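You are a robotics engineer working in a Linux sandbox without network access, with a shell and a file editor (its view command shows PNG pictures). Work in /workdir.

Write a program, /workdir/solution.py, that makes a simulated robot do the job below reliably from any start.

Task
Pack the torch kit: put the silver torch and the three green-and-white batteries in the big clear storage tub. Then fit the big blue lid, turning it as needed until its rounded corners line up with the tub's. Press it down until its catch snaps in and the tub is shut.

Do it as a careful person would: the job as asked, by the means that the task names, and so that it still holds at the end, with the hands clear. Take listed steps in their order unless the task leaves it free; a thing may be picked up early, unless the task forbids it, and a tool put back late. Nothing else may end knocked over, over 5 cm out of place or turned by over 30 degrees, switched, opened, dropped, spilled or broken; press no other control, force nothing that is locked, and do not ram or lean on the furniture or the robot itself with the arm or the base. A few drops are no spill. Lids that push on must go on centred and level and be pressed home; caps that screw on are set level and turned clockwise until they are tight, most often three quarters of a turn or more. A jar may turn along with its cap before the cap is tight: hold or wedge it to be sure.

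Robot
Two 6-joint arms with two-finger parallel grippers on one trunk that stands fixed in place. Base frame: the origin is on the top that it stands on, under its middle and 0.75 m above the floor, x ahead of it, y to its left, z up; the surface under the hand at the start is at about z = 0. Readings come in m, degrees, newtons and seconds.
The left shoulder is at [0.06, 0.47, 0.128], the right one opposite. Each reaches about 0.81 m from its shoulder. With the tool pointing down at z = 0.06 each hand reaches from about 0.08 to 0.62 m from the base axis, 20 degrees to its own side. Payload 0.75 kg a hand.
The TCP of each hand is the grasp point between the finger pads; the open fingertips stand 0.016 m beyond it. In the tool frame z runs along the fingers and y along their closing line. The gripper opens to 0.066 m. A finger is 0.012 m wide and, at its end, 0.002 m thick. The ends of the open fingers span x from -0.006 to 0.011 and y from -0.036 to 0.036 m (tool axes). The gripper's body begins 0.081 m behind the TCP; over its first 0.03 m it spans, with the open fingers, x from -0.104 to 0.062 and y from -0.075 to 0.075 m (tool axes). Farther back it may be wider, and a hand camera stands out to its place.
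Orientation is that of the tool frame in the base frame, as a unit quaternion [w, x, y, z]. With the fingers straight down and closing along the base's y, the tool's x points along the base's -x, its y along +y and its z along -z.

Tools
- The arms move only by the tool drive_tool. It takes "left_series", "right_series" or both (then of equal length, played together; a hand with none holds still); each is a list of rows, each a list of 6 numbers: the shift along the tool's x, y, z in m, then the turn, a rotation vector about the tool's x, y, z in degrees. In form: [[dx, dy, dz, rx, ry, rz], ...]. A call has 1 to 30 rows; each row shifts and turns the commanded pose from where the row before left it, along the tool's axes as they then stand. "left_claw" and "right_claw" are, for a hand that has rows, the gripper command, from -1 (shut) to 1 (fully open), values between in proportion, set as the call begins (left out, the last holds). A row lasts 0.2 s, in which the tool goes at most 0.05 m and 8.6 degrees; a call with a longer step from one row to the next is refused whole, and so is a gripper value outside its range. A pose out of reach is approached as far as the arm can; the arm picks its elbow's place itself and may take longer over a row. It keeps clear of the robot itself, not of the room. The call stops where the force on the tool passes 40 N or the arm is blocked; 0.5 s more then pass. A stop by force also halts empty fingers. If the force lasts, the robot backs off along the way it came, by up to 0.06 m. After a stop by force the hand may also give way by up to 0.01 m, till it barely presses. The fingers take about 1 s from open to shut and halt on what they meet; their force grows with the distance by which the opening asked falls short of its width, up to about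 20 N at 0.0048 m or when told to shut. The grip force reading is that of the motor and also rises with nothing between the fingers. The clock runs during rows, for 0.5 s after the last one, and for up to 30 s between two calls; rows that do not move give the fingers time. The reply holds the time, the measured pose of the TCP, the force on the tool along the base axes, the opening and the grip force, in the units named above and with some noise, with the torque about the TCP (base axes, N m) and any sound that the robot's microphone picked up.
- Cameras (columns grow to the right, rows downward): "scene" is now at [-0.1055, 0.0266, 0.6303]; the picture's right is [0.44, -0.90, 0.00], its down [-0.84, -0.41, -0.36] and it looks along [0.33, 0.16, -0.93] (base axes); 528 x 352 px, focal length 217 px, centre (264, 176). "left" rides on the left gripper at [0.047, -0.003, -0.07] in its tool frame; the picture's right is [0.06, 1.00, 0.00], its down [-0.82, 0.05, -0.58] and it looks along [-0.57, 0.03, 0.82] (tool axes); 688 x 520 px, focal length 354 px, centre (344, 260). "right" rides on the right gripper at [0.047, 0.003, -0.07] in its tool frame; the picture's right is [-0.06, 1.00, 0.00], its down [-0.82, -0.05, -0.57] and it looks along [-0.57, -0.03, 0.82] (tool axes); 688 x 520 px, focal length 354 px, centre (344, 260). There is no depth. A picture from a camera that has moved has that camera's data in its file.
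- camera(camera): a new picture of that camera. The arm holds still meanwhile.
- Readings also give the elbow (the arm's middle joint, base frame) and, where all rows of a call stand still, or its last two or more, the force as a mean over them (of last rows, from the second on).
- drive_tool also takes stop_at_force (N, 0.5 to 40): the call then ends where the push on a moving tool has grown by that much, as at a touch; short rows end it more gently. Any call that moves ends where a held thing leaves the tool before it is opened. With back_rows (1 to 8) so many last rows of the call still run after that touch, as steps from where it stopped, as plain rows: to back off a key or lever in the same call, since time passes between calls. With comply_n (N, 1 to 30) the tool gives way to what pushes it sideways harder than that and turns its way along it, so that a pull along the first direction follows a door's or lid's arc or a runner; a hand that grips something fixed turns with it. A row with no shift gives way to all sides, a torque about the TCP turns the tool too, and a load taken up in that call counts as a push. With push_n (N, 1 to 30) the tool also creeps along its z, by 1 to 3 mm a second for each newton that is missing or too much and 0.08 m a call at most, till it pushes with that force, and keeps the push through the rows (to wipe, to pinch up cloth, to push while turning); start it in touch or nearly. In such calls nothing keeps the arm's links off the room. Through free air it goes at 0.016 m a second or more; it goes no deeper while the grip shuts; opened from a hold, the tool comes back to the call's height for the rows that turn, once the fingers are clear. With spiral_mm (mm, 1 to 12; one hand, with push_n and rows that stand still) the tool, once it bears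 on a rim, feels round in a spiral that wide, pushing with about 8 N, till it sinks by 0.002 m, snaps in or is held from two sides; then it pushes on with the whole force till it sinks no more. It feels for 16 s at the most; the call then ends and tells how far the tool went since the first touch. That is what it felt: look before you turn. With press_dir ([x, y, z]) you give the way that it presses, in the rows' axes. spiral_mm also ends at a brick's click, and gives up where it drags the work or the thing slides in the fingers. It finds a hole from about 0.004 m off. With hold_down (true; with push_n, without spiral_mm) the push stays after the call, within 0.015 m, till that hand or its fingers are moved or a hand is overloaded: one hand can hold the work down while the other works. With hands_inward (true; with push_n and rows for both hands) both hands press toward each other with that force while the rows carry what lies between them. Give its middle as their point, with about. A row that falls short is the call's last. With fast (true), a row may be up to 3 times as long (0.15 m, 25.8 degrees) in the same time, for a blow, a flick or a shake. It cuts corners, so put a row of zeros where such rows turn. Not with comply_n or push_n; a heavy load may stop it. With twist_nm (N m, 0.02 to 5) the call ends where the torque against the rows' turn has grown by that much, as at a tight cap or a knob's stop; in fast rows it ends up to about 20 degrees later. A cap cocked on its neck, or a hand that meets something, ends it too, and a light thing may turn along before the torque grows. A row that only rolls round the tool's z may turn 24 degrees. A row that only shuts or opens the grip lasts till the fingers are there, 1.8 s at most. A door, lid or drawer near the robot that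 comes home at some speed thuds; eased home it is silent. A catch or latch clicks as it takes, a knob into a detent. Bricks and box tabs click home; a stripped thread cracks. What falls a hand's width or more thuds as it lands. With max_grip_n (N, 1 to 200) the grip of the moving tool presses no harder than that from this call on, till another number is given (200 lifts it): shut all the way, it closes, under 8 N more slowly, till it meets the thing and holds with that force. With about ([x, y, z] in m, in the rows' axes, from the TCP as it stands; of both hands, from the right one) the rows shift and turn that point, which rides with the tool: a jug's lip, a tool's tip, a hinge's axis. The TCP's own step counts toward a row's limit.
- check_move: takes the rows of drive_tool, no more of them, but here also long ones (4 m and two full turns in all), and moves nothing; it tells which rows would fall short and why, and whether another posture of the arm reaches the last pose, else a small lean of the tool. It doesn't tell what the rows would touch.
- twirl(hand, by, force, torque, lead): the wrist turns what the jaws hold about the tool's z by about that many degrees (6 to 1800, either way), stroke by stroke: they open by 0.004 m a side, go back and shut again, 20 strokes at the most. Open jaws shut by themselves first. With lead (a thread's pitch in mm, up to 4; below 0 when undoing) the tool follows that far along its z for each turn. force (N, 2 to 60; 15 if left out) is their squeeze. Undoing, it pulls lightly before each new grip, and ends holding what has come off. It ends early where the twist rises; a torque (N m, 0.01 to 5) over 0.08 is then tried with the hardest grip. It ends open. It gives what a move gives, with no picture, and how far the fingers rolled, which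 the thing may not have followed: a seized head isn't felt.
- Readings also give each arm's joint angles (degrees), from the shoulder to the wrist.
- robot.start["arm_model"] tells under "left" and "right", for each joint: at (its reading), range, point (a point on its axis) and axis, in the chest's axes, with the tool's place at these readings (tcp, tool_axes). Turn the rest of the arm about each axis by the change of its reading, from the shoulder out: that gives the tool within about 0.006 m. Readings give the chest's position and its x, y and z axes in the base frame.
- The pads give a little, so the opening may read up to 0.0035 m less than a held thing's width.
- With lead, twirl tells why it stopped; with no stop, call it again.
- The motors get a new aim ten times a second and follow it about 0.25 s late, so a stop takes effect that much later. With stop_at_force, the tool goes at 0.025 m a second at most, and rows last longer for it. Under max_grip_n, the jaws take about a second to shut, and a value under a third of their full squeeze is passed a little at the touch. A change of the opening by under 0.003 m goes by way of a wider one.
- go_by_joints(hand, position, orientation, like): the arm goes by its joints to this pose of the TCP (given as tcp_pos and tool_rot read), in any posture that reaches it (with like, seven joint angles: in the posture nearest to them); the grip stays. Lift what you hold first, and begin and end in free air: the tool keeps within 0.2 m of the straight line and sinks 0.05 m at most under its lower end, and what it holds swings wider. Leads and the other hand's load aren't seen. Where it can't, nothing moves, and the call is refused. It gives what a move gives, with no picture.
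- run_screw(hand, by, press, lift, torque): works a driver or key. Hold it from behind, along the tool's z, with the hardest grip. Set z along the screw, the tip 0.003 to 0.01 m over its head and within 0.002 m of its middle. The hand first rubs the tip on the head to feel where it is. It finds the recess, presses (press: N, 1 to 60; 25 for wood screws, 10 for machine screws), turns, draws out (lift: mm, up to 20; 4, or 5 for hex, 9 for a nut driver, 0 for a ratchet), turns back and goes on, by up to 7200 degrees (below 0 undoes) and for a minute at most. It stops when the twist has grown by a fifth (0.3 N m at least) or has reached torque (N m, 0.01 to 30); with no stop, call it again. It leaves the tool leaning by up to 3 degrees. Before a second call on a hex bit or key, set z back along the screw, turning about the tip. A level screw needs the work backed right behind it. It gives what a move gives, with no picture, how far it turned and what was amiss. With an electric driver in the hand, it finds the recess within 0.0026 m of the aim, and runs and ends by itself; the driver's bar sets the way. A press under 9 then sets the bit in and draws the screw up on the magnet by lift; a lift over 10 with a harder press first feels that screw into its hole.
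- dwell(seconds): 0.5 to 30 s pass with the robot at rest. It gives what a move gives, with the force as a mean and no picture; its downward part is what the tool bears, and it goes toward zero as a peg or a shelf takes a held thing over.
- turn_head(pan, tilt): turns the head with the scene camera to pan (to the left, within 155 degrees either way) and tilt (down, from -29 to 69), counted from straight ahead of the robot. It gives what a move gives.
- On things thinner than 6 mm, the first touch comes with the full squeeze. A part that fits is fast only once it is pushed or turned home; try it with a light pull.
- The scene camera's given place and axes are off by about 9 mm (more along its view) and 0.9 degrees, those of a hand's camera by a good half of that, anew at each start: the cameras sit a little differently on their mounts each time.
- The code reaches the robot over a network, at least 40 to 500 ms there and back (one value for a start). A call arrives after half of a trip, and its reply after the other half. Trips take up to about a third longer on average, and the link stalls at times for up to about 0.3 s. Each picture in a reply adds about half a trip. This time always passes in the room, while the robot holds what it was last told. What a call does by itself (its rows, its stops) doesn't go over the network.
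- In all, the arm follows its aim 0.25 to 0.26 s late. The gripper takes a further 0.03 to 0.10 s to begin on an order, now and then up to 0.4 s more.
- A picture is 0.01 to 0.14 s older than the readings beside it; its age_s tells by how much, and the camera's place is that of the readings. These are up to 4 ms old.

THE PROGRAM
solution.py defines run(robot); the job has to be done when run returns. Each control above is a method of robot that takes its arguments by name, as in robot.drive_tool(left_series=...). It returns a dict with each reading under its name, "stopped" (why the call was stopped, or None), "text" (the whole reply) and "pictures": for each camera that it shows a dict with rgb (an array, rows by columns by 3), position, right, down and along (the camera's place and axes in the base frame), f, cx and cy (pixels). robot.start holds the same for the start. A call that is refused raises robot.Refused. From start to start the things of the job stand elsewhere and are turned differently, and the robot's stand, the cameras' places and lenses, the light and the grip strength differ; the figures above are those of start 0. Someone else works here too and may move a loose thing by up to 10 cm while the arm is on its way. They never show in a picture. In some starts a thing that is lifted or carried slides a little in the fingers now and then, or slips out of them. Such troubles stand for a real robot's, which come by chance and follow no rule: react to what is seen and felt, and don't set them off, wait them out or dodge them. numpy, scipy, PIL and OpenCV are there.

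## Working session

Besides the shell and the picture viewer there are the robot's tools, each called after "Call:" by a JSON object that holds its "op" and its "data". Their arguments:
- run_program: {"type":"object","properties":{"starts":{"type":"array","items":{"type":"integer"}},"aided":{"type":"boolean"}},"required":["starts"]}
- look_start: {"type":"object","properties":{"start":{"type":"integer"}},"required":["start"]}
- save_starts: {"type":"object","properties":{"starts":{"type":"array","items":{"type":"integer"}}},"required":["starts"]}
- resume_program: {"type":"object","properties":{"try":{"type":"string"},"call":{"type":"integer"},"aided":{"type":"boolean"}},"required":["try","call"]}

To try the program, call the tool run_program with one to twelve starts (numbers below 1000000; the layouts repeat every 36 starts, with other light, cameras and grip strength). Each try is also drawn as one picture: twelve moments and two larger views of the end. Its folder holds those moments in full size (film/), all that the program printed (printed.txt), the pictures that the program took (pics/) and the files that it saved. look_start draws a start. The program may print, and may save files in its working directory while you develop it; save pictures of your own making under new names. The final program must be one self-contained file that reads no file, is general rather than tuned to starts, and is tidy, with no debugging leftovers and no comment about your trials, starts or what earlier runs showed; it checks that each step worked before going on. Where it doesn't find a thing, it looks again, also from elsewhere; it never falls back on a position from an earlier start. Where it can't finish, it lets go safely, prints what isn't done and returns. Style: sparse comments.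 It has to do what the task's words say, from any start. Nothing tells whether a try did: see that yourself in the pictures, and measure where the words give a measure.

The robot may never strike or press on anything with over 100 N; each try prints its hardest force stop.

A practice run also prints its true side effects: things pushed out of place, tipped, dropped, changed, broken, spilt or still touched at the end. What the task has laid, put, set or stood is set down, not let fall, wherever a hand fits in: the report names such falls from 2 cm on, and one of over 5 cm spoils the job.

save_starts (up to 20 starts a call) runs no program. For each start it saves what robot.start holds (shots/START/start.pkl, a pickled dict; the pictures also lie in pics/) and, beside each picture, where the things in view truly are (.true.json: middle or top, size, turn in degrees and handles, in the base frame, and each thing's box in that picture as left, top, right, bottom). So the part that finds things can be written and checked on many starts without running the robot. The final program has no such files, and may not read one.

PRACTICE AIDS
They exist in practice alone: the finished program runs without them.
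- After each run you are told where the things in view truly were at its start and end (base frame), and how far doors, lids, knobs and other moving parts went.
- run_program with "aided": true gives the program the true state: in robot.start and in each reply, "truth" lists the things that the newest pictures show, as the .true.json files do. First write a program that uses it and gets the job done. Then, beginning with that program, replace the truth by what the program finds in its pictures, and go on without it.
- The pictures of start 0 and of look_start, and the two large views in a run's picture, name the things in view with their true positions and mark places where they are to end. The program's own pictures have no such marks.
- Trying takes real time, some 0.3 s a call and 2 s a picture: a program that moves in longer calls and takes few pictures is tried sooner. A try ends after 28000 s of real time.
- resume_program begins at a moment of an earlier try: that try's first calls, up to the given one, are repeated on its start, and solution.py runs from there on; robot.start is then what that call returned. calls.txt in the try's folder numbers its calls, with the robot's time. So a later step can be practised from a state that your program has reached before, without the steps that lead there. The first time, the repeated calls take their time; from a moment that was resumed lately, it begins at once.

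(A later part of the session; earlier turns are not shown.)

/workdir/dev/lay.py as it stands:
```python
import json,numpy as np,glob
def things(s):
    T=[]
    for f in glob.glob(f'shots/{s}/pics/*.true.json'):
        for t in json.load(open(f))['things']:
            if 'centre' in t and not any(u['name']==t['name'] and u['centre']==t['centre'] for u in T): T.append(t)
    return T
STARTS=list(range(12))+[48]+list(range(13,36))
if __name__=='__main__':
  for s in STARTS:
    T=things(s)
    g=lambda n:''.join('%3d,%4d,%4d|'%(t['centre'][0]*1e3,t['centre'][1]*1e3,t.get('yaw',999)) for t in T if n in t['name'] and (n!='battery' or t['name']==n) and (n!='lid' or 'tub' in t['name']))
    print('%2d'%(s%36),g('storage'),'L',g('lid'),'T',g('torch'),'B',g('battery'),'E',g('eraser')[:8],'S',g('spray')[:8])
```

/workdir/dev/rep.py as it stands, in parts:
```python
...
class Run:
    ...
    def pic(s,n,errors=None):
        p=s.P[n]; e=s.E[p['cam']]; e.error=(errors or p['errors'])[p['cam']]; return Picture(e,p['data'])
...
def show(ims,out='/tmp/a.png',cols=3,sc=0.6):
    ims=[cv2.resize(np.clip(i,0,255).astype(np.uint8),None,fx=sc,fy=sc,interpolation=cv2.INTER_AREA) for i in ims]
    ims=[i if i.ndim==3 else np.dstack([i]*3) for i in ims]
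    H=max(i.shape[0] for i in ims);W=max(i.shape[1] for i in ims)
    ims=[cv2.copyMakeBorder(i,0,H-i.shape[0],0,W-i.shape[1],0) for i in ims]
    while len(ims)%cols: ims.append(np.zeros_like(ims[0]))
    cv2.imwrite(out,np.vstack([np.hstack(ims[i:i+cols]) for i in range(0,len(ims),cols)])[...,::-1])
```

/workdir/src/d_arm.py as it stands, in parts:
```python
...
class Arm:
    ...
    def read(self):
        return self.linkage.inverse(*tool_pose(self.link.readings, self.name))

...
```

```bash
cd /workdir && cat dev/dbg.py dev/rep.py dev/off.py dev/x2.py mk.sh; python dev/lay.py
```

```text
# ---- diagnostics (development only)
import pickle as _pk, time as _tm, functools as _ft
np.set_printoptions(precision=1, suppress=True, linewidth=220)
_G={'truth':{},'t0':_tm.time(),'pics':[],'moved':{}}
def _tr(name): return [t for t in _G.get('last',[]) if t['name']==name and (name!='battery' or t['centre'][1]>-0.5)]
_NM={'torch':'torch','battery':'battery','tub':'clear storage tub','lid':'blue tub lid'}
def _err(th):
    c=_tr(_NM[th.kind.name])
    if not c: return 'no truth'
    t=min(c,key=lambda t:norm(np.array(t['centre'][:2])-th.p[:2]))
    dz=t['centre'][2]-{'tub':.054,'lid':.007,'torch':.004,'battery':0}[th.kind.name]
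    return '%s at %s err %s yaw %.1f sc %.2f'%(th.kind.name,(th.p*1e3).round(),(th.p-[*t['centre'][:2],dz])*1e3,np.degrees(wrap(yaw_of(th.r)-rad(t['yaw']),min(th.kind.period,np.pi))),th.score)
def _say(*a): print('[%5.1f %4d #%d]'%(_G['link'].readings['time_s'],_tm.time()-_G['t0'],_G.get('n',0)),*a)
_call=Link.call
def _c(self,control,**kw):
    _G['link']=self; _G['n']=_G.get('n',0)+1
    r=_call(self,control,**kw)
    if r.get('truth'): _G['last']=r['truth']
    if 'heard' in r['text']: _say([l for l in r['text'].split('\n') if 'heard' in l])
    if r.get('stopped') and ('as much' not in r['stopped'] or _G.get('verbose')): _say('STOP',r['stopped'][:200])
    if control=='camera': _G['pics'].append(dict(n=_G['n'],cam=kw['camera'],data=r['pictures'][kw['camera']],truth=r.get('truth'),errors={e.name:e.error.copy() for e in [_G['job'].head]+[a.eye for a in _G['job'].arms]}))
    return r
Link.call=_c
def _wrap(cls,name,after=None,before=None):
    f=getattr(cls,name)
    def g(self,*a,**k):
        if before: before(self,*a,**k)
        r=f(self,*a,**k)
        if after: after(self,r,*a,**k)
        return r
    setattr(cls,name,g)
def _desc(st): r=st.r; return '%s c%.1f lean %d roll %d'%(st.arm.name+' elbow %d'%np.degrees(st.entry[2]),st.cost,np.degrees(np.arccos(-r[2,2])),np.degrees(np.arcsin(abs(r[2,1]))))
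_wrap(Survey,'__init__',lambda s,r,*a:_G.update(job=s))
_wrap(Survey,'get_bearings',lambda s,r:(_say('bearings',_err(s.room.tub),'wall %.3f'%s.room.wall,[(len(c),(c[:,:2].mean(0)*1e3).round()) for c in s.room.clutter],'resid',np.array([norm(t.seen.p-t.tub.p)*1e3 for t in s.sightings]),[(np.degrees(a.eye.error[:6]),a.eye.error[6:9]*1e3) for a in s.arms]),_ckpt('bearings')))
_wrap(Survey,'find',lambda s,r,k:_say('find',_err(r)))
_wrap(Survey,'find_kit',lambda s,r:_say('kit',[_err(t) for t in s.loose()]))
_wrap(Survey,'examine',lambda s,r,t,*a:_say(' examine shift %.1f'%(r*1e3),_err(t)))
_wrap(Survey,'check_tub',lambda s,r,*a:r and _say(' tub moved %.1f'%(r*1e3),_err(s.room.tub)))
_wrap(Survey,'take_stock',lambda s,r,*a:_say(' stock hidden',len(r),[_err(t) for t in s.packed()]))
_wrap(Job,'plan_move',lambda s,r,t:_say(' grip',_desc(r[0].station),'w',r[0].width,'place',_desc(r[1]),r[1].p*1e3))
_wrap(Job,'take',lambda s,r,g:_say(' took w %.4f'%g.station.arm.width,'from-plan',(s.taken_from.p-g.thing.p)*1e3,_err(g.station.arm.held)))
_wrap(Job,'set_down',lambda s,r,arm,p,R:_say(' laid pos-plan',(arm.pose[0]-p)*1e3,'lean %d'%np.degrees(np.arccos(-arm.pose[1][2,2])),'F',arm.link.readings[arm.name+'_ft_force']))
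_wrap(Job,'recover',None,lambda s:_say('recover'))
_wrap(Job,'pack',None,lambda s:_ckpt('pack'))
_wrap(Job,'shut',None,lambda s:_ckpt('shut'))
_wrap(Job,'plan_lid',lambda s,r,c:_say(' pinch',_desc(r[0].station),(r[0].station.p-r[0].thing.p)*1e3,'seat',_desc(r[1]),(r[1].p-s.room.tub.p)*1e3))
_mf=misfit
def misfit(tub,lid,h):
    a,b=_tr(_NM['lid']),_tr(_NM['tub']); g=over(tub,lid,0); tw=np.degrees(rotvec(lid.r@g.r.T)); r=_mf(tub,lid,h)
    out='seen %s tw %s sc %d/%d'%((lid.p-g.p)*1e3,tw,lid.score,tub.score)
    if a and b: out+=' TRUE %s yaw %.0f tilt %s'%((np.array(a[0]['centre'])-[*b[0]['centre'][:2],0.007])*1e3,wrap(a[0]['yaw']-b[0]['yaw'],90),a[0]['tilt'])
    _say(' misfit',h,np.array(r)*1e3,out); return r
_wrap(Arm,'press',lambda s,r,f:_say(' press',f,s.pose[0]*1e3,s.link.readings[s.name+'_ft_force']))
def _ckpt(tag):
    j=_G['job']; tubs=list(dict.fromkeys(e.tub for e in j.sightings)); d=lambda t:t and (t.kind.name,t.p,t.r,t.score)
    _G.setdefault('ckpt',[]).append(dict(tag=tag,n=_G['n'],errors={e.name:e.error.copy() for e in [j.head]+[a.eye for a in j.arms]},tub=d(j.room.tub),lid=d(j.room.lid),things=[d(t) for t in j.room.things],clutter=j.room.clutter,wall=j.room.wall,aims=[a.aim for a in j.arms],facing=j.facing,tubs=[d(t) for t in tubs],sightings=[(e.picture.n,d(e.seen),e.seen.information,tubs.index(e.tub)) for e in j.sightings]))
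    _G.setdefault('cal',{}).update({e.picture.n:dict(cam=e.picture.eye.name,data=e.picture.data) for e in j.sightings})
_wrap(Picture,'__init__',lambda s,r,e,d:s.__dict__.update(n=len(_G.setdefault('made',[])),data=d) or _G['made'].append(0))
_ag=agreement
def agreement(p,t):
    r=_ag(p,t); _say(' agreement %.2f'%r); return r
_G['plays']=[]
_play=Arm.play
def _p(self,aims,opening=None,**o):
    rec=dict(n=_G.get('n',0)+1,arm=self.name,aims=np.array(aims),before=self.read,aim=self.aim,o=o,opening=opening,err=self.eye.error.copy()); _G['plays'].append(rec)
    try: return _play(self,aims,opening,**o)
    finally: rec.update(after=self.read,F=self.link.readings[self.name+'_ft_force'],w=self.width,t=self.link.readings['time_s'],stopped=self.link.readings['stopped'])
Arm.play=_p
_drive=Arm.drive
def _d(self,path,**o):
    try: return _drive(self,path,**o)
    except Trouble as t:
        r=_G['plays'][-1]; _say('drive trouble',t,'aim',np.degrees(r['aims'][-1]),'read',np.degrees(r['after']),'rows',len(r['aims'])-1,'pos',self.pose[0]*1e3); raise
Arm.drive=_d
_rec=Job.recover
def _r(self):
    _G['setbacks']=_G.get('setbacks',0)+1
    if _G['setbacks']>_G.get('most',5): raise SystemExit('too many setbacks')
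    return _rec(self)
Job.recover=_r
def _resume(robot,run,n):
    import types,glob
    C=_pk.load(open(glob.glob('/workdir/runs/%s*/ckpt.pkl'%run)[0],'rb')); now=robot.start
    job=Job(types.SimpleNamespace(start=C['start'])); job.link.robot=robot; _G['start']=C['start']; _G['n']=n
    c=[c for c in C['ckpt'] if c['n']<=n][-1]
    if 'time_s' in now: job.link.readings=now
    else: job.link.call('dwell',seconds=0.5)
    _G['link']=job.link
    mk=lambda d:d and Thing({k.name:k for k in (TUB,LID,TORCH,BATTERY)}[d[0]],*d[1:])
    for e in [job.head]+[a.eye for a in job.arms]: e.error=c['errors'][e.name]
    for a,aim in zip(job.arms,c['aims']): a.margin=0.02; a.aim=aim if c['n']==n else a.read
    r=job.room; r.tub,r.lid,r.things,r.clutter,r.wall=mk(c['tub']),mk(c['lid']),[mk(t) for t in c['things']],c['clutter'],c['wall']
    tubs=[mk(t) for t in c.get('tubs',[])]; eyes={e.name:e for e in [job.head]+[a.eye for a in job.arms]}
    for i,seen,info,k in c.get('sightings',[]):
        pic=Picture(eyes[C['cal'][i]['cam']],C['cal'][i]['data']); t=mk(seen); t.information=info; job.sightings.append(Sighting(pic,t,tubs[k]))
    return job
_run=run
def run(robot):
    _G['start']=robot.start
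    try: RESUME(robot) if 'RESUME' in globals() else _run(robot)
    except SystemExit as e: print(e)
    finally:
        _say('end')
        _pk.dump(dict(pics=_G['pics'],plays=_G['plays'],start=_G['start']),open('dbg.pkl','wb'))
        _pk.dump(dict(ckpt=_G.get('ckpt'),start=_G['start'],cal=_G.get('cal')),open('ckpt.pkl','wb'))
import pickle,sys,time,glob
exec(''.join(open(f).read() for f in sorted(glob.glob('src/[a-f]_*.py'))))
np.set_printoptions(precision=1, suppress=True, linewidth=220)
NM={TORCH:'torch',BATTERY:'battery',TUB:'clear storage tub',LID:'blue tub lid'}
class Run:
    def __init__(s,run):
        D=pickle.load(open(glob.glob(f'runs/{run}*/dbg.pkl')[0],'rb')); s.S=S=D['start']; s.plays=D['plays']
        s.K={h:Linkage(S['arm_model'][h],np.array(S['chest position'])) for h in ('left','right')}
        s.E={h:Eye(h,S,s.K.get(h)) for h in ('left','right','scene')}
        s.P={p['n']:p for p in D['pics']}
    def pic(s,n,errors=None):
        p=s.P[n]; e=s.E[p['cam']]; e.error=(errors or p['errors'])[p['cam']]; return Picture(e,p['data'])
    def true(s,n,kind):
        dz={TUB:.054,LID:.007,TORCH:.004,BATTERY:0}[kind]
        return [Thing(kind,np.array(t['centre'])-dz*UP,turn('z',rad(t['yaw']))) for t in s.P[n]['truth'] or [] if t['name']==NM[kind] and (kind is not BATTERY or t['centre'][1]>-.5)]
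def show(ims,out='/tmp/a.png',cols=3,sc=0.6):
    ims=[cv2.resize(np.clip(i,0,255).astype(np.uint8),None,fx=sc,fy=sc,interpolation=cv2.INTER_AREA) for i in ims]
    ims=[i if i.ndim==3 else np.dstack([i]*3) for i in ims]
    H=max(i.shape[0] for i in ims);W=max(i.shape[1] for i in ims)
    ims=[cv2.copyMakeBorder(i,0,H-i.shape[0],0,W-i.shape[1],0) for i in ims]
    while len(ims)%cols: ims.append(np.zeros_like(ims[0]))
    cv2.imwrite(out,np.vstack([np.hstack(ims[i:i+cols]) for i in range(0,len(ims),cols)])[...,::-1])
import pickle,sys,time,glob
exec(''.join(open(f).read() for f in sorted(glob.glob('src/[a-f]_*.py'))))
sys.path.insert(0,'dev'); from lay import things,STARTS
np.set_printoptions(precision=3, suppress=True, linewidth=200)
class FakeLink:
    def __init__(s,S): s.readings=dict(S)
def setq(arm,q):
    p,r=arm.linkage.forward(q); x,y,z,w=Rotation.from_matrix(r).as_quat()
    arm.link.readings[arm.name+'_tcp_pos']=p; arm.link.readings[arm.name+'_tool_rot']=[w,x,y,z]
def world(s):
    S=pickle.load(open(f'shots/{s}/start.pkl','rb')); T=things(s)
    link=FakeLink(S); room=Room(); rng=np.random.default_rng(0)
    room.arms=[Arm(h,link,room,rng) for h in('left','right')]
    mk=lambda k,t,z:Thing(k,np.array([*t['centre'][:2],z]),turn('z',rad(t['yaw'])))
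    room.wall=0.38 if s%36 in(5,8,12) else 0.43
    for t in T:
        n=t['name']
        if 'storage' in n: room.tub=mk(TUB,t,0)
        if n=='blue tub lid': room.lid=mk(LID,t,0)
        if n=='torch': room.things.append(mk(TORCH,t,.018))
        if n=='battery' and t['centre'][1]>0: room.things.append(mk(BATTERY,t,.007))
        if n=='eraser': room.clutter.append(np.array([[*(np.array(t['centre'])+heading(rad(t['yaw']))*u)[:2],0.003,0.013] for u in np.linspace(-.035,.035,5)]))
        if n=='surface spray bottle': room.clutter.append(np.array([[t['centre'][0]+.01,t['centre'][1],z,r] for z,r in((.03,.045),(.075,.045),(.12,.045),(.18,.065))]))
    if room.lid is None: room.lid=Thing(LID,room.tub.p*[1,1,0]+[0.01,-0.29,0],np.eye(3))
    for a in room.arms: setq(a,REST); a.margin=0.02
    return room
def desc(st):
    r=st.r; return '%s c%.1f e%d l%2d r%2d'%(st.arm.name[0],st.cost,np.degrees(st.entry[2]),np.degrees(np.arccos(-r[2,2])),np.degrees(np.arcsin(abs(r[2,1]))))
def job_for(s):
    room=world(s); job=Job.__new__(Job); job.room=room; job.arms=room.arms; job.rng=room.arms[0].rng; job.setbacks=Counter()
    for a in room.arms: a.reaches=lambda *a:True
    return job
if __name__=='__main__':
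  for s in ([int(a) for a in sys.argv[1:]] or STARTS):
    job=job_for(s); room=job.room; t0=time.time(); out='%2d'%(s%36)
    for _ in range(8):
        if not job.loose(): break
        th=min(job.loose(),key=lambda t:t.kind is BATTERY)
        try: g,P=job.plan_move(th)
        except Trouble: out+=' | NONE'; room.forget(th); continue
        room.forget(th); room.put(absolute(g.load,P.p,P.r))
        out+=' | %s%s >%s%s'%(desc(g.station),'E' if g.width>.04 else '','' if job.in_tub(room.things[-1]) else 'RELAY',desc(P)[1:])
    try: g,seat=job.plan_lid([g for a in job.arms for g in pinches(a,room.lid)]); out+=' | LID %s >%s'%(desc(g.station),desc(seat)[1:])
    except Trouble: out+=' | LID NONE'
    print(out,'%.0fs'%(time.time()-t0),flush=True)
def RESUME(robot):
    job=_resume(robot,'020',56); _G['most']=2
    if job.insist(job.pack, lambda: job.checked, 24):
        job.learn=lambda p:0
        job.insist(job.shut, lambda: job.closed, 3)
    job.use(None)
#!/bin/bash
cd /workdir; cat src/*.py > solution.py
if [ "$1" != final ]; then cat dev/dbg.py >> solution.py; if [ -n "$1" ]; then cat $1 >> solution.py; fi; fi
python -c "import solution" && wc -l solution.py
 0 247,  41, -93| L 173,-270, -90| T 141, 281,  89| B  58, 320,-109|225, 232, 167|156, 462, 139| E 223, 400 S 294, 570
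 1 191,  70, -90| L 191,-220, -90| T 231, 256, -16| B  47, 389,   8|309, 468, -41|184, 393,  54| E 241, 450 S 
 2 290,  69, -90| L 290,-221, -90| T 250, 295,-103| B 167, 317,-136|370, 333,-126|196, 455,-127|345,-588, -90|396,-598, -89|369,-635, -93| E 340, 449 S 294, 570
 3 290,-117, -90| L 290,-407, -90| T 239, 113,  95| B 168,  61,-150|295, 214, -78|252, 302,  87| E 340, 263 S 
 4 184,  20, -90| L 184,-270, -90| T 174, 220, -90| B  74, 186,-155|253, 333, -20| -1, 387, 116| E 234, 400 S 294, 570
 5 240,  62, -90| L  T 250, 284,  63| B  96, 374,  59|145, 337, -82|160, 449,  52|295,-588, -90|319,-635, -93|346,-598, -89| E 290, 442 S 244, 570
 6 290, -80, -90| L 290,-370, -90| T 231, 139,  47| B 108, 202, -67|271, 286, 160|170, 259, -30| E 340, 300 S 325, 570
 7 290, 141, -90| L 290,-149, -90| T 317, 338, 178| B 169, 376,-152|296, 456,-167|172, 544,  29| E  S 294, 620
 8 209,  23, -88| L  T 101, 228,  -2| B  41, 334, -16|318, 194, -35|237, 409, 114|295,-638, -90|319,-685, -93|346,-648, -89| E 290, 396 S 242, 518
 9 207,   8, 176| L 188,-270, -90| T 202, 192, -10| B  51, 336, -51|290, 338,-108|172, 355,-168|345,-588, -90|396,-598, -89|369,-635, -93| E 238, 400 S 294, 570
10 290,-116, -90| L 290,-406, -90| T 246,  54, 171| B 293, 260,-135|216, 132,-160|380, 178,  47| E 340, 264 S 
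11 223, 107, 180| L 290,-232, -90| T 190, 288, -15| B 140, 388,  37|341, 261,  -6|264, 434, -53| E 340, 438 S 
12 229,  50,   3| L  T 143, 242, -12| B  69, 345, -12|139, 343, -99|232, 360,   6|295,-638, -90|319,-685, -93|346,-648, -89| E 290, 449 S 238, 512
13 185,  20, -90| L 185,-270, -90| T 173, 197,  13| B  41, 272,  18|153, 427,  67|282, 308,-100| E 235, 400 S 294, 570
14 290, -57, -90| L 290,-347, -90| T 255, 118,   6| B 122, 157, -40|182, 262, 118|216, 337,  59| E 340, 323 S 294, 620
15 256, -30, -90| L 256,-320, -90| T 305, 153, 170| B 180, 214, -66|350, 277, 110|127, 258,-127| E 306, 350 S 294, 520
16 290, -63, -90| L 290,-353, -90| T 280, 137, -90| B 162, 295, 122|379, 180, -62|281, 347, 114| E 340, 317 S 294, 520
17 208,  30,  81| L 290,-264, -90| T 307, 222,  -7| B 186, 279,  40|366, 315, -91|239, 478,  97|345,-638, -90|396,-648, -89|369,-685, -93| E 340, 406 S 294, 520
18 290,  99, -90| L 290,-191, -90| T 249, 258,   2| B 127, 279,  59|221, 326, 126|160, 411, 169| E 340, 479 S 294, 570
19 229, -83,-178| L 290,-371, -90| T 206,  94,-173| B 296, 255, -82|374, 204, -56|133, 203,  23| E 340, 299 S 
20 244, -58, -99| L 290,-377, -90| T 336, 163,-160| B 133, 161,-117|274, 333,-113|267, 390,-176| E 340, 293 S 294, 570
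21 290, -56, -90| L 290,-346, -90| T 323, 157,-130| B 111, 188,   7|243, 360, 100|219, 421, -25|345,-588, -90|396,-598, -89|369,-635, -93| E 340, 324 S 294, 570
22 266, -79, -89| L 290,-345, -90| T 184, 116, 159| B 217, 237,  39|378, 272, 173|240, 385,  -7| E 340, 325 S 294, 570
23 211, -48, -98| L 290,-327, -90| T 250, 205,   2| B 193, 148,   9|371, 278,  -2|276, 310,-152|345,-588, -90|396,-598, -89|369,-635, -93| E 340, 343 S 325, 570
24 290,  32, -90| L 290,-258, -90| T 280, 232, -90| B 263, 441,-115|201, 248, -60|159, 415, 160| E  S 
25 282,  68, -95| L 290,-203, -90| T 312, 293,  -8| B 186, 500, -20|300, 380, 145|147, 410,  29| E  S 
26 230,  20, -90| L 230,-270, -90| T 220, 220, -90| B 156, 185,  93|346, 382,-120|226, 401,-173|345,-588, -90|396,-598, -89|369,-635, -93| E 280, 400 S 294, 570
27 290, -70, -90| L 290,-360, -90| T 312, 150,  70| B 198,  97, -88|266, 355,  45|221, 239, -72| E 340, 310 S 294, 520
28 290, -45, -90| L 290,-335, -90| T 151, 146, 171| B 274, 370,-141|381, 244,  40|312, 425,  21|345,-588, -90|396,-598, -89|369,-635, -93| E 340, 335 S 294, 570
29 302, -59,  91| L 290,-328, -90| T 314, 108,   1| B 216, 236, 118|343, 215, 156|132, 210, 130| E 340, 342 S 
30 266,  62,  88| L 247,-270, -90| T 149, 225,   2| B 210, 445, 176|329, 297, -66|106, 358,  18|345,-588, -90|396,-598, -89|369,-635, -93| E 297, 400 S 294, 570
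31 290, -65, -90| L 290,-355, -90| T 280, 135, -90| B 373, 257,  19|347, 155,-156|375, 320,  82| E 340, 315 S 294, 520
32 290,-101, -90| L 290,-391, -90| T 327,  94,-178| B 379, 169, 152|218, 163,  39|169, 310,-139| E 340, 279 S 
33 290,-139, -90| L 290,-429, -90| T 205,  44,  16| B 123, 229, -84|343, 156, 160|158, 158, 138| E 340, 241 S 
34 290,-163, -90| L 290,-453, -90| T 280,  37, -90| B 148, 127, -88|350, 121,  97|120, 245,  46| E 340, 217 S 294, 520
35 203,  20, -90| L 203,-270, -90| T 279, 219,  23| B 125, 225,  78|154, 421,  37| 81, 384, -94| E 253, 400 S 244, 570
```

```bash
cd /workdir && for s in 2 7 13; do echo "=== $s"; ls runs | grep 023_start$s; cut -c1-260 runs/023_start$s*/printed.txt | head -120; done
```

```text
=== 2
023_start2
[  6.4    7 #4] find tub at [288.  68.  -0.] err [-1.8 -0.8 -0. ] yaw 0.6 sc 130.00
[147.7  178 #48]  tub moved 0.4 tub at [299.  67.  -0.] err [ 8.9 -2.1 -0. ] yaw -0.0 sc 169.00
[152.6  185 #52] find lid at [ 296. -227.   -0.] err [ 6.3 -5.9 -0. ] yaw 0.1 sc 116.00
[155.7  191 #55] bearings tub at [299.  67.  -0.] err [ 8.9 -2.1 -0. ] yaw -0.0 sc 169.00 wall 0.437 [(4, array([326., 563.])), (12, array([348., 443.])), (4, array([328., 573.])), (13, array([351., 444.]))] resid [2.1 1.  0.6 1.2 1.2 0.5 0.3 0.3 1.3 1.3 1.3 1
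[155.7  195 #56] kit ['torch at [264. 304.  18.] err [14.  9.  0.] yaw 2.5 sc 0.69', 'battery at [179. 322.   7.] err [12.  5.  0.] yaw 0.1 sc 0.67', 'battery at [387. 339.   7.] err [17.  6.  0.] yaw -2.4 sc 0.63', 'battery at [211. 463.   7.] err [15.  8.  0
[163.3  205 #59]  examine shift 14.6 torch at [260. 290.  18.] err [10. -5.  0.] yaw 2.3 sc 0.80
[163.3  206 #59]  grip left elbow 121 c0.2 lean 7 roll 0 w 0.0294 place left elbow 62 c0.5 lean 7 roll 0 [315.1  78.   20.7]
[173.9  218 #62]  agreement 0.64
[194.5  241 #73]  took w 0.0263 from-plan [0.1 0.2 2.4] torch at [260. 298.  69.] err [ 6.6 -3.9  2.8] yaw 1.7 sc 0.80
[221.5  294 #85]  laid pos-plan [ 0.8 -3.3  3.2] lean 7 F [-0.8, 2.5, 13.0]
[231.4  310 #89]  examine shift 9.0 battery at [173. 317.   7.] err [6. 0. 0.] yaw 3.4 sc 0.55
[231.4  311 #89]  grip left elbow 126 c0.2 lean 6 roll 6 w 0.014 place left elbow 61 c0.4 lean 12 roll 12 [272.1 103.1  21.5]
[238.1  320 #92]  examine shift 3.5 battery at [174. 315.   7.] err [ 7. -2.  0.] yaw -0.2 sc 0.67
[260.4  348 #104]  took w 0.0131 from-plan [-1.7  1.1  2.3] battery at [177. 314.  56.] err [ 5.2 -1.1  2.3] yaw -0.5 sc 0.55
[288.4  401 #116]  laid pos-plan [1.7 1.6 4.3] lean 12 F [4.5, -9.6, 4.0]
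[299.7  420 #120]  examine shift 7.6 battery at [381. 337.   7.] err [11.  4.  0.] yaw 1.3 sc 0.73
[299.7  423 #120]  grip left elbow 116 c0.5 lean 24 roll 12 w 0.014 place left elbow 84 c1.0 lean 25 roll 14 [332.5  15.9  23.2]
[313.8  441 #124]  examine shift 1.6 battery at [382. 338.   7.] err [12.  5.  0.] yaw 0.6 sc 0.59
[338.5  476 #136]  took w 0.0130 from-plan [0.8 1.  2.8] battery at [361. 329.  59.] err [11.8  6.6  2.3] yaw -0.9 sc 0.73
[345.8  495 #140]  tub moved 11.6 tub at [303.  57.   0.] err [ 8.8 -1.9  0. ] yaw 0.7 sc 173.00
[365.9  535 #149]  laid pos-plan [ 5.1 -5.9  1.8] lean 25 F [-5.8, 10.7, 5.1]
[378.1  555 #153]  examine shift 7.3 battery at [205. 459.   7.] err [9. 4. 0.] yaw 1.8 sc 0.62
[382.3  566 #159]  grip left elbow 125 c1.0 lean 27 roll 24 w 0.014 place left elbow 62 c1.2 lean 17 roll 7 [335.8  -2.8  26.7]
[391.4  577 #162]  examine shift 3.7 battery at [204. 456.   7.] err [8. 1. 0.] yaw 0.3 sc 0.69
Setback: the fingers came down on something
[406.2  596 #170] recover
[415.8  611 #176]  examine shift 0.1 battery at [204. 456.   7.] err [8. 1. 0.] yaw 0.6 sc 0.80
[427.7  629 #183]  grip left elbow 126 c0.9 lean 27 roll 24 w 0.014 place left elbow 55 c1.3 lean 14 roll 1 [241.1  70.6  25.9]
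[432.1  636 #186]  examine shift 0.1 battery at [204. 456.   7.] err [8. 1. 0.] yaw 0.2 sc 0.72
Setback: the fingers came down on something
[447.4  657 #194] recover
[457.3  673 #200]  examine shift 0.1 battery at [204. 456.   7.] err [8. 1. 0.] yaw 0.4 sc 0.81
[468.8  690 #207]  grip left elbow 126 c0.9 lean 27 roll 24 w 0.014 place left elbow 52 c1.5 lean 14 roll 7 [244.1  69.8  26.3]
[473.1  698 #210]  examine shift 0.0 battery at [204. 456.   7.] err [8. 1. 0.] yaw 0.4 sc 0.71
Setback: the fingers came down on something
[488.4  717 #218] recover
[498.2  733 #224]  examine shift 1.0 battery at [205. 456.   7.] err [9. 1. 0.] yaw 0.4 sc 0.79
[513.5  757 #235]  grip left elbow 120 c0.7 lean 24 roll 24 w 0.014 place left elbow 66 c1.7 lean 7 roll 3 [250.4  65.1  25.5]
[518.4  765 #238]  examine shift 3.7 battery at [202. 454.   7.] err [ 6. -1.  0.] yaw 0.8 sc 0.63
[541.4  795 #250]  took w 0.0130 from-plan [ 0.1 -0.4  0.8] battery at [223. 445.  58.] err [ 6.  -0.8  1.3] yaw -1.4 sc 0.79
[552.4  822 #255]  tub moved 6.4 tub at [301.  54.   0.] err [ 6.5 -2.   0. ] yaw -0.1 sc 135.00
[574.4  865 #265]  laid pos-plan [-0.2 -0.2  4.3] lean 16 F [-2.9, 6.2, -1.9]
[580.3  877 #268]  stock hidden 0 ['torch at [307.  53.  18.] err [ 3.  -7.2 -4. ] yaw -1.7 sc 0.00', 'battery at [360.  14.   7.] err [ 8.1 -6.8 -4. ] yaw -1.7 sc 0.00', 'battery at [321. -10.   7.] err [ 5.9 -4.1 -4. ] yaw -0.7 sc 0.00', 'battery at [277. 12
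[580.3  878 #268]  pinch right elbow 145 c0.2 lean 35 roll 8 [  -7.8 -121.7   19.4] seat right elbow 85 c0.6 lean 35 roll 8 [ -10.3 -121.5  119.4]
[621.1  942 #289]  took w 0.0168 from-plan [2.5 0.5 3.5] lid at [ 295. -225.   50.] err [ 8.3 -4.9  2.7] yaw -1.0 sc 116.00
Setback: the tub is not seen where it was
[637.0  980 #296] recover
[664.7 1035 #306]  laid pos-plan [2.4 0.1 2.9] lean 36 F [-0.1, 2.9, -2.7]
[667.9 1040 #307]  pinch right elbow 144 c0.1 lean 36 roll 9 [ -11.2 -121.6   17.8] seat right elbow 85 c0.5 lean 35 roll 8 [ -10.2 -121.4  119.4]
[706.6 1091 #328]  took w 0.0165 from-plan [-1.4 -3.   0.5] lid at [ 299. -219.   49.] err [ 3.1 -4.9  2.3] yaw 0.1 sc 116.00
Setback: the tub is not seen where it was
[722.8 1121 #335] recover
[749.6 1162 #345]  laid pos-plan [1.6 1.5 3. ] lean 36 F [1.0, -0.3, -0.2]
[752.9 1166 #346]  pinch right elbow 144 c0.1 lean 36 roll 9 [ -12.7 -121.4   17.8] seat right elbow 85 c0.5 lean 35 roll 8 [ -10.2 -121.4  119.4]
[791.2 1210 #367]  took w 0.0162 from-plan [1.7 0.7 3.1] lid at [ 306. -218.   50.] err [ 7.7 -4.4  3.1] yaw -1.0 sc 116.00
Setback: the tub is not seen where it was
too many setbacks
[807.0 1238 #374] end
=== 7
023_start7
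[ 16.1   14 #5] find tub at [280. 122.  -0.] err [-10.  -19.4  -0. ] yaw 0.7 sc 166.00
[160.1  185 #50]  tub moved 1.2 tub at [296. 138.  -0.] err [ 6.3 -3.1 -0. ] yaw 0.1 sc 165.00
[165.1  193 #54] find lid at [ 294. -154.   -0.] err [ 4.  -4.7 -0. ] yaw 0.5 sc 118.00
[168.2  198 #57] bearings tub at [296. 138.  -0.] err [ 6.3 -3.1 -0. ] yaw 0.1 sc 165.00 wall 0.435 [(30, array([327., 614.])), (17, array([342., 518.])), (4, array([327., 615.])), (21, array([347., 521.]))] resid [0.8 1.1 0.6 0.4 0.6 0.5 1.3 1.8 1.1 0.4 0.3 1
[168.2  202 #58] kit ['torch at [320. 338.  18.] err [3. 0. 0.] yaw -1.5 sc 0.58', 'battery at [182. 548.   7.] err [10.  4.  0.] yaw -2.3 sc 0.69', 'battery at [308. 457.   7.] err [12.  1.  0.] yaw 5.3 sc 0.53', 'battery at [178. 378.   7.] err [9. 2. 0.] ya
[175.0  210 #61]  examine shift 5.4 torch at [318. 334.  18.] err [ 1. -4.  0.] yaw 1.0 sc 0.67
[175.0  211 #61]  grip left elbow 134 c0.4 lean 25 roll 14 w 0.0294 place left elbow 81 c0.5 lean 21 roll 0 [282.2 126.   25.6]
[182.1  220 #64]  agreement 0.67
[203.9  246 #75]  took w 0.0282 from-plan [-1.3  0.1  0.6] torch at [300. 347.  69.] err [ 0.5 -1.6  0.3] yaw 2.1 sc 0.67
[234.8  303 #88]  laid pos-plan [-3.1  1.7  2.4] lean 20 F [-5.6, 7.0, 1.5]
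[247.1  321 #92]  examine shift 8.5 battery at [177. 542.   7.] err [ 5. -2.  0.] yaw -4.2 sc 0.84
[250.9  326 #94]  grip left elbow 124 c1.2 lean 27 roll 24 w 0.014 place left elbow 83 c0.3 lean 14 roll 1 [319.6  97.5  25.9]
[272.1  352 #99]  examine shift 5.7 battery at [176. 538.   7.] err [ 4. -6.  0.] yaw 0.3 sc 0.72
[291.8  380 #109]  took w 0.0115 from-plan [-1.2 -2.7  5. ] battery at [180. 568.  60.] err [ 0.2 -3.2  4.2] yaw -1.6 sc 0.84
[343.0  477 #123]  laid pos-plan [ 1.9 -2.2  6.1] lean 15 F [0.0, 1.0, 3.2]
[354.2  496 #127]  examine shift 7.0 battery at [303. 454.   7.] err [ 7. -2.  0.] yaw 2.0 sc 0.79
[354.2  498 #127]  grip left elbow 127 c0.2 lean 7 roll 0 w 0.014 place left elbow 84 c1.0 lean 11 roll 8 [255.8 179.9  21.8]
[365.8  515 #130]  examine shift 2.4 battery at [304. 453.   7.] err [ 8. -3.  0.] yaw -0.7 sc 0.68
[388.6  545 #141]  took w 0.0127 from-plan [-1.8  1.  -0.2] battery at [298. 451.  59.] err [ 6.3 -1.2 -0.3] yaw -0.6 sc 0.79
[414.3  597 #152]  laid pos-plan [-1.4 -2.6  1.1] lean 11 F [-3.3, 1.1, 12.5]
[425.7  616 #156]  examine shift 6.5 battery at [174. 373.   7.] err [ 5. -3.  0.] yaw 2.8 sc 0.66
[425.7  619 #156]  grip left elbow 125 c0.3 lean 18 roll 12 w 0.014 place left elbow 81 c1.4 lean 14 roll 0 [347.2 111.8  23.5]
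[434.1  630 #159]  examine shift 0.5 battery at [174. 373.   7.] err [ 5. -3.  0.] yaw 1.3 sc 0.72
[453.4  657 #168]  took w 0.0130 from-plan [ 6.8 -4.   3.2] battery at [195. 369.  61.] err [ 9.  -1.3  2.4] yaw -1.7 sc 0.66
[488.5  724 #180]  laid pos-plan [ 3.6 -0.1 -0.3] lean 14 F [-3.8, 3.8, 1.9]
[494.9  738 #183]  stock hidden 0 ['torch at [289. 137.  18.] err [ 6.2  5.  -4. ] yaw 2.0 sc 0.00', 'battery at [323.  91.   7.] err [ 6.8 -7.7 -4. ] yaw -0.4 sc 0.00', 'battery at [353. 108.   7.] err [ 6.   1.2 -4. ] yaw -0.7 sc 0.00', 'battery at [262. 182
[494.9  740 #183]  pinch left elbow 61 c0.2 lean 35 roll 8 [-121.8    6.9   19.4] seat left elbow 120 c0.2 lean 35 roll 8 [-121.7    7.8  119.4]
[557.6  830 #206]  took w 0.0162 from-plan [ 0.  -3.4  6. ] lid at [ 294. -156.   59.] err [ 7.6 -8.7 16. ] yaw -0.1 sc 118.00
[574.2  873 #214]  misfit 0.145 [15.5 35.2] seen [ -5.1  14.8 121.2] tw [ 1.1  5.3 -0. ] sc 58/62 TRUE [ -5.   9. 128.] yaw 0 tilt 6
[577.3  880 #216]  misfit 0.145 [4.5 4.5] seen [ -3.3  -3.2 148.9] tw [0.1 0.3 0.1] sc 65/71 TRUE [ -3.  -5. 151.] yaw 0 tilt 1
Setback: the tub is not seen where it was
[579.6  886 #218] recover
[603.7  939 #227]  laid pos-plan [ 7.9 -0.8 -2.2] lean 39 F [1.4, 0.5, 13.0]
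[606.2  944 #228]  pinch left elbow 61 c0.0 lean 37 roll 9 [-121.9    8.3   17.2] seat left elbow 120 c0.3 lean 35 roll 8 [-121.6    7.7  119.4]
[658.6 1019 #250]  took w 0.0158 from-plan [ 0.1 -1.   4.2] lid at [ 300. -160.   59.] err [ 7.3 -3.8 12.2] yaw 0.3 sc 65.00
[674.8 1058 #258]  misfit 0.145 [ 6.1 29.6] seen [ -4.7   3.8 126.5] tw [ 1.3  5.1 -0.6] sc 55/61 TRUE [ -4.   3. 128.] yaw 0 tilt 5
[677.8 1064 #260]  misfit 0.145 [2.3 5. ] seen [ -0.9   2.2 141. ] tw [ 0.4  0.2 -0.2] sc 60/76 TRUE [ -1.   0. 143.] yaw 0 tilt 1
[682.5 1074 #264]  misfit 0.13 [1.  2.5] seen [  0.7  -0.2 128.3] tw [-0.   0.4  0.4] sc 58/61 TRUE [  0.  -2. 131.] yaw 0 tilt 1
[688.5 1086 #269]  misfit 0.113 [0.3 1.7] seen [  0.2   0.2 111.7] tw [ 0.1  0.2 -0.3] sc 63/61 TRUE [ -1.  -2. 115.] yaw 0 tilt 0
[700.8 1106 #277]  laid pos-plan [ 2.1  0.3 -3.3] lean 38 F [-2.1, 2.0, 3.6]
[703.0 1109 #279]  misfit 0.1 [3.1 0.9] seen [  3.    0.6 100.3] tw [-0.2 -0.2  0.1] sc 69/165 TRUE [  0.   0. 100.] yaw 1 tilt 0
[720.5 1129 #286] ['heard: snap']
[722.8 1133 #287]  press 22 [297.7 139.4 120.9] [-6.0, 7.8, -3.5]
[729.5 1141 #291]  misfit 0.1 [3.5 2.1] seen [  3.4   0.4 100.8] tw [ 0.2 -0.6 -0.2] sc 64/165 TRUE [  0.   0. 100.] yaw 1 tilt 0
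The tub is shut.
[734.3 1145 #292] end
=== 13
023_start13
[  8.3    9 #4] find tub at [172.  21.  -0.] err [-13.    1.1  -0. ] yaw 0.2 sc 168.00
[126.0  160 #46]  tub moved 0.6 tub at [189.  18.  -0.] err [ 3.5 -1.5 -0. ] yaw 0.2 sc 209.00
[129.7  167 #50] find lid at [ 189. -275.   -0.] err [ 4.  -5.4 -0. ] yaw 0.7 sc 115.00
[131.8  171 #53] bearings tub at [189.  18.  -0.] err [ 3.5 -1.5 -0. ] yaw 0.2 sc 209.00 wall 0.431 [(15, array([237., 405.])), (18, array([239., 402.])), (4, array([318., 573.]))] resid [0.5 0.9 0.9 0.2 1.2 1.2 0.6 1.9 0.7 1.  1.  0.4 0.6 1.6 0.2] [(array([ 0
[131.8  174 #54] kit ['torch at [184. 198.  18.] err [11.  1.  0.] yaw 0.7 sc 0.78', 'battery at [287. 313.   7.] err [5. 5. 0.] yaw -0.1 sc 0.73', 'battery at [ 45. 275.   7.] err [4. 3. 0.] yaw -0.9 sc 0.71', 'battery at [158. 435.   7.] err [5. 8. 0.] yaw 1
[138.1  182 #57]  examine shift 11.4 torch at [178. 190.  18.] err [ 5. -7.  0.] yaw -3.5 sc 0.80
[138.1  183 #57]  grip left elbow 128 c0.7 lean 22 roll 21 w 0.0294 place left elbow 61 c0.5 lean 8 roll 4 [200.9   5.2  27.1]
[144.2  192 #60]  agreement 0.51
[162.2  215 #71]  took w 0.0281 from-plan [ 0.7 -1.5  2.1] torch at [181. 213.  69.] err [ 2.7 -1.   1.9] yaw -0.1 sc 0.80
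[195.5  272 #84]  laid pos-plan [ 1.1 -1.3  4.3] lean 8 F [1.5, -4.2, 1.9]
[206.9  290 #88]  examine shift 1.9 battery at [286. 313.   7.] err [4. 5. 0.] yaw 2.4 sc 0.80
[206.9  291 #88]  grip left elbow 113 c0.2 lean 7 roll 0 w 0.014 place left elbow 63 c0.7 lean 15 roll 13 [235.7  58.4  22.3]
[213.9  301 #91]  examine shift 7.5 battery at [285. 306.   7.] err [ 3. -2.  0.] yaw 1.3 sc 0.82
[231.7  325 #102]  took w 0.0126 from-plan [-0.8  2.   3.5] battery at [284. 301.  59.] err [ 3.5 -0.3  3.4] yaw -0.3 sc 0.80
[251.8  364 #112]  laid pos-plan [ 4.  -1.2  4.8] lean 15 F [0.7, 4.3, -0.2]
[262.2  380 #116]  examine shift 3.0 battery at [ 43. 274.   7.] err [2. 2. 0.] yaw -3.1 sc 0.79
[262.2  381 #116]  grip left elbow 130 c0.2 lean 0 roll 0 w 0.014 place left elbow 65 c0.7 lean 13 roll 13 [148.5 -19.3  21.7]
[270.1  393 #119]  examine shift 4.1 battery at [ 45. 272.   7.] err [4. 0. 0.] yaw 0.4 sc 0.74
[289.6  419 #131]  took w 0.0128 from-plan [0.3 0.8 1.2] battery at [ 46. 275.  58.] err [ 3.5 -0.5  0.4] yaw 0.3 sc 0.79
[311.6  463 #142]  laid pos-plan [-2.1 -1.   4.6] lean 13 F [1.4, -6.7, 2.4]
[326.1  487 #147]  examine shift 7.6 battery at [154. 430.   7.] err [1. 3. 0.] yaw -1.7 sc 0.54
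Setback: no way to move the battery
[326.1  489 #151] recover
[331.9  499 #156]  examine shift 1.5 battery at [155. 431.   7.] err [2. 4. 0.] yaw -1.5 sc 0.59
Setback: no way to move the battery
[331.9  502 #160] recover
[338.7  511 #165]  examine shift 1.1 battery at [156. 431.   7.] err [3. 4. 0.] yaw -1.8 sc 0.63
Setback: no way to move the battery
[338.7  514 #169] recover
[344.8  524 #174]  examine shift 1.1 battery at [156. 430.   7.] err [3. 3. 0.] yaw -1.4 sc 0.65
Setback: no way to move the battery
[344.8  526 #178] recover
[350.3  535 #182]  examine shift 1.5 battery at [155. 430.   7.] err [2. 3. 0.] yaw -2.9 sc 0.58
Setback: no way to move the battery
[350.3  538 #186] recover
[358.7  550 #192]  examine shift 1.4 battery at [155. 431.   7.] err [2. 4. 0.] yaw -1.7 sc 0.60
Setback: no way to move the battery
too many setbacks
[358.7  553 #196] end
```

```bash
cd /workdir && ls runs/023_start2* runs/023_start2*/film | head -40; cat > /tmp/v.py <<'E'
exec(open('dev/rep.py').read())
R=Run('023_start2'); ns=[n for n in R.P if 275<n<300]; print([(n,R.P[n]['cam']) for n in ns])
R7=Run('023_start7'); ns7=[n for n in R7.P if 190<n<220]; print([(n,R7.P[n]['cam']) for n in ns7])
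show([R.pic(n).rgb for n in ns]+[R7.pic(n).rgb for n in ns7[-4:]],sc=0.6)
E
python /tmp/v.py
```

```text
runs/023_start2:
calls.txt
ckpt.pkl
dbg.pkl
film
film.png
pics
printed.txt
solution.py

runs/023_start2/film:
00_0s.png
01_29s.png
02_94s.png
03_148s.png
04_178s.png
05_273s.png
06_392s.png
07_487s.png
08_559s.png
09_637s.png
10_723s.png
11_808s.png
[(276, 'scene'), (294, 'left'), (296, 'scene')]
[(192, 'left'), (194, 'scene'), (211, 'right'), (213, 'scene'), (214, 'right'), (216, 'right'), (218, 'right')]
```

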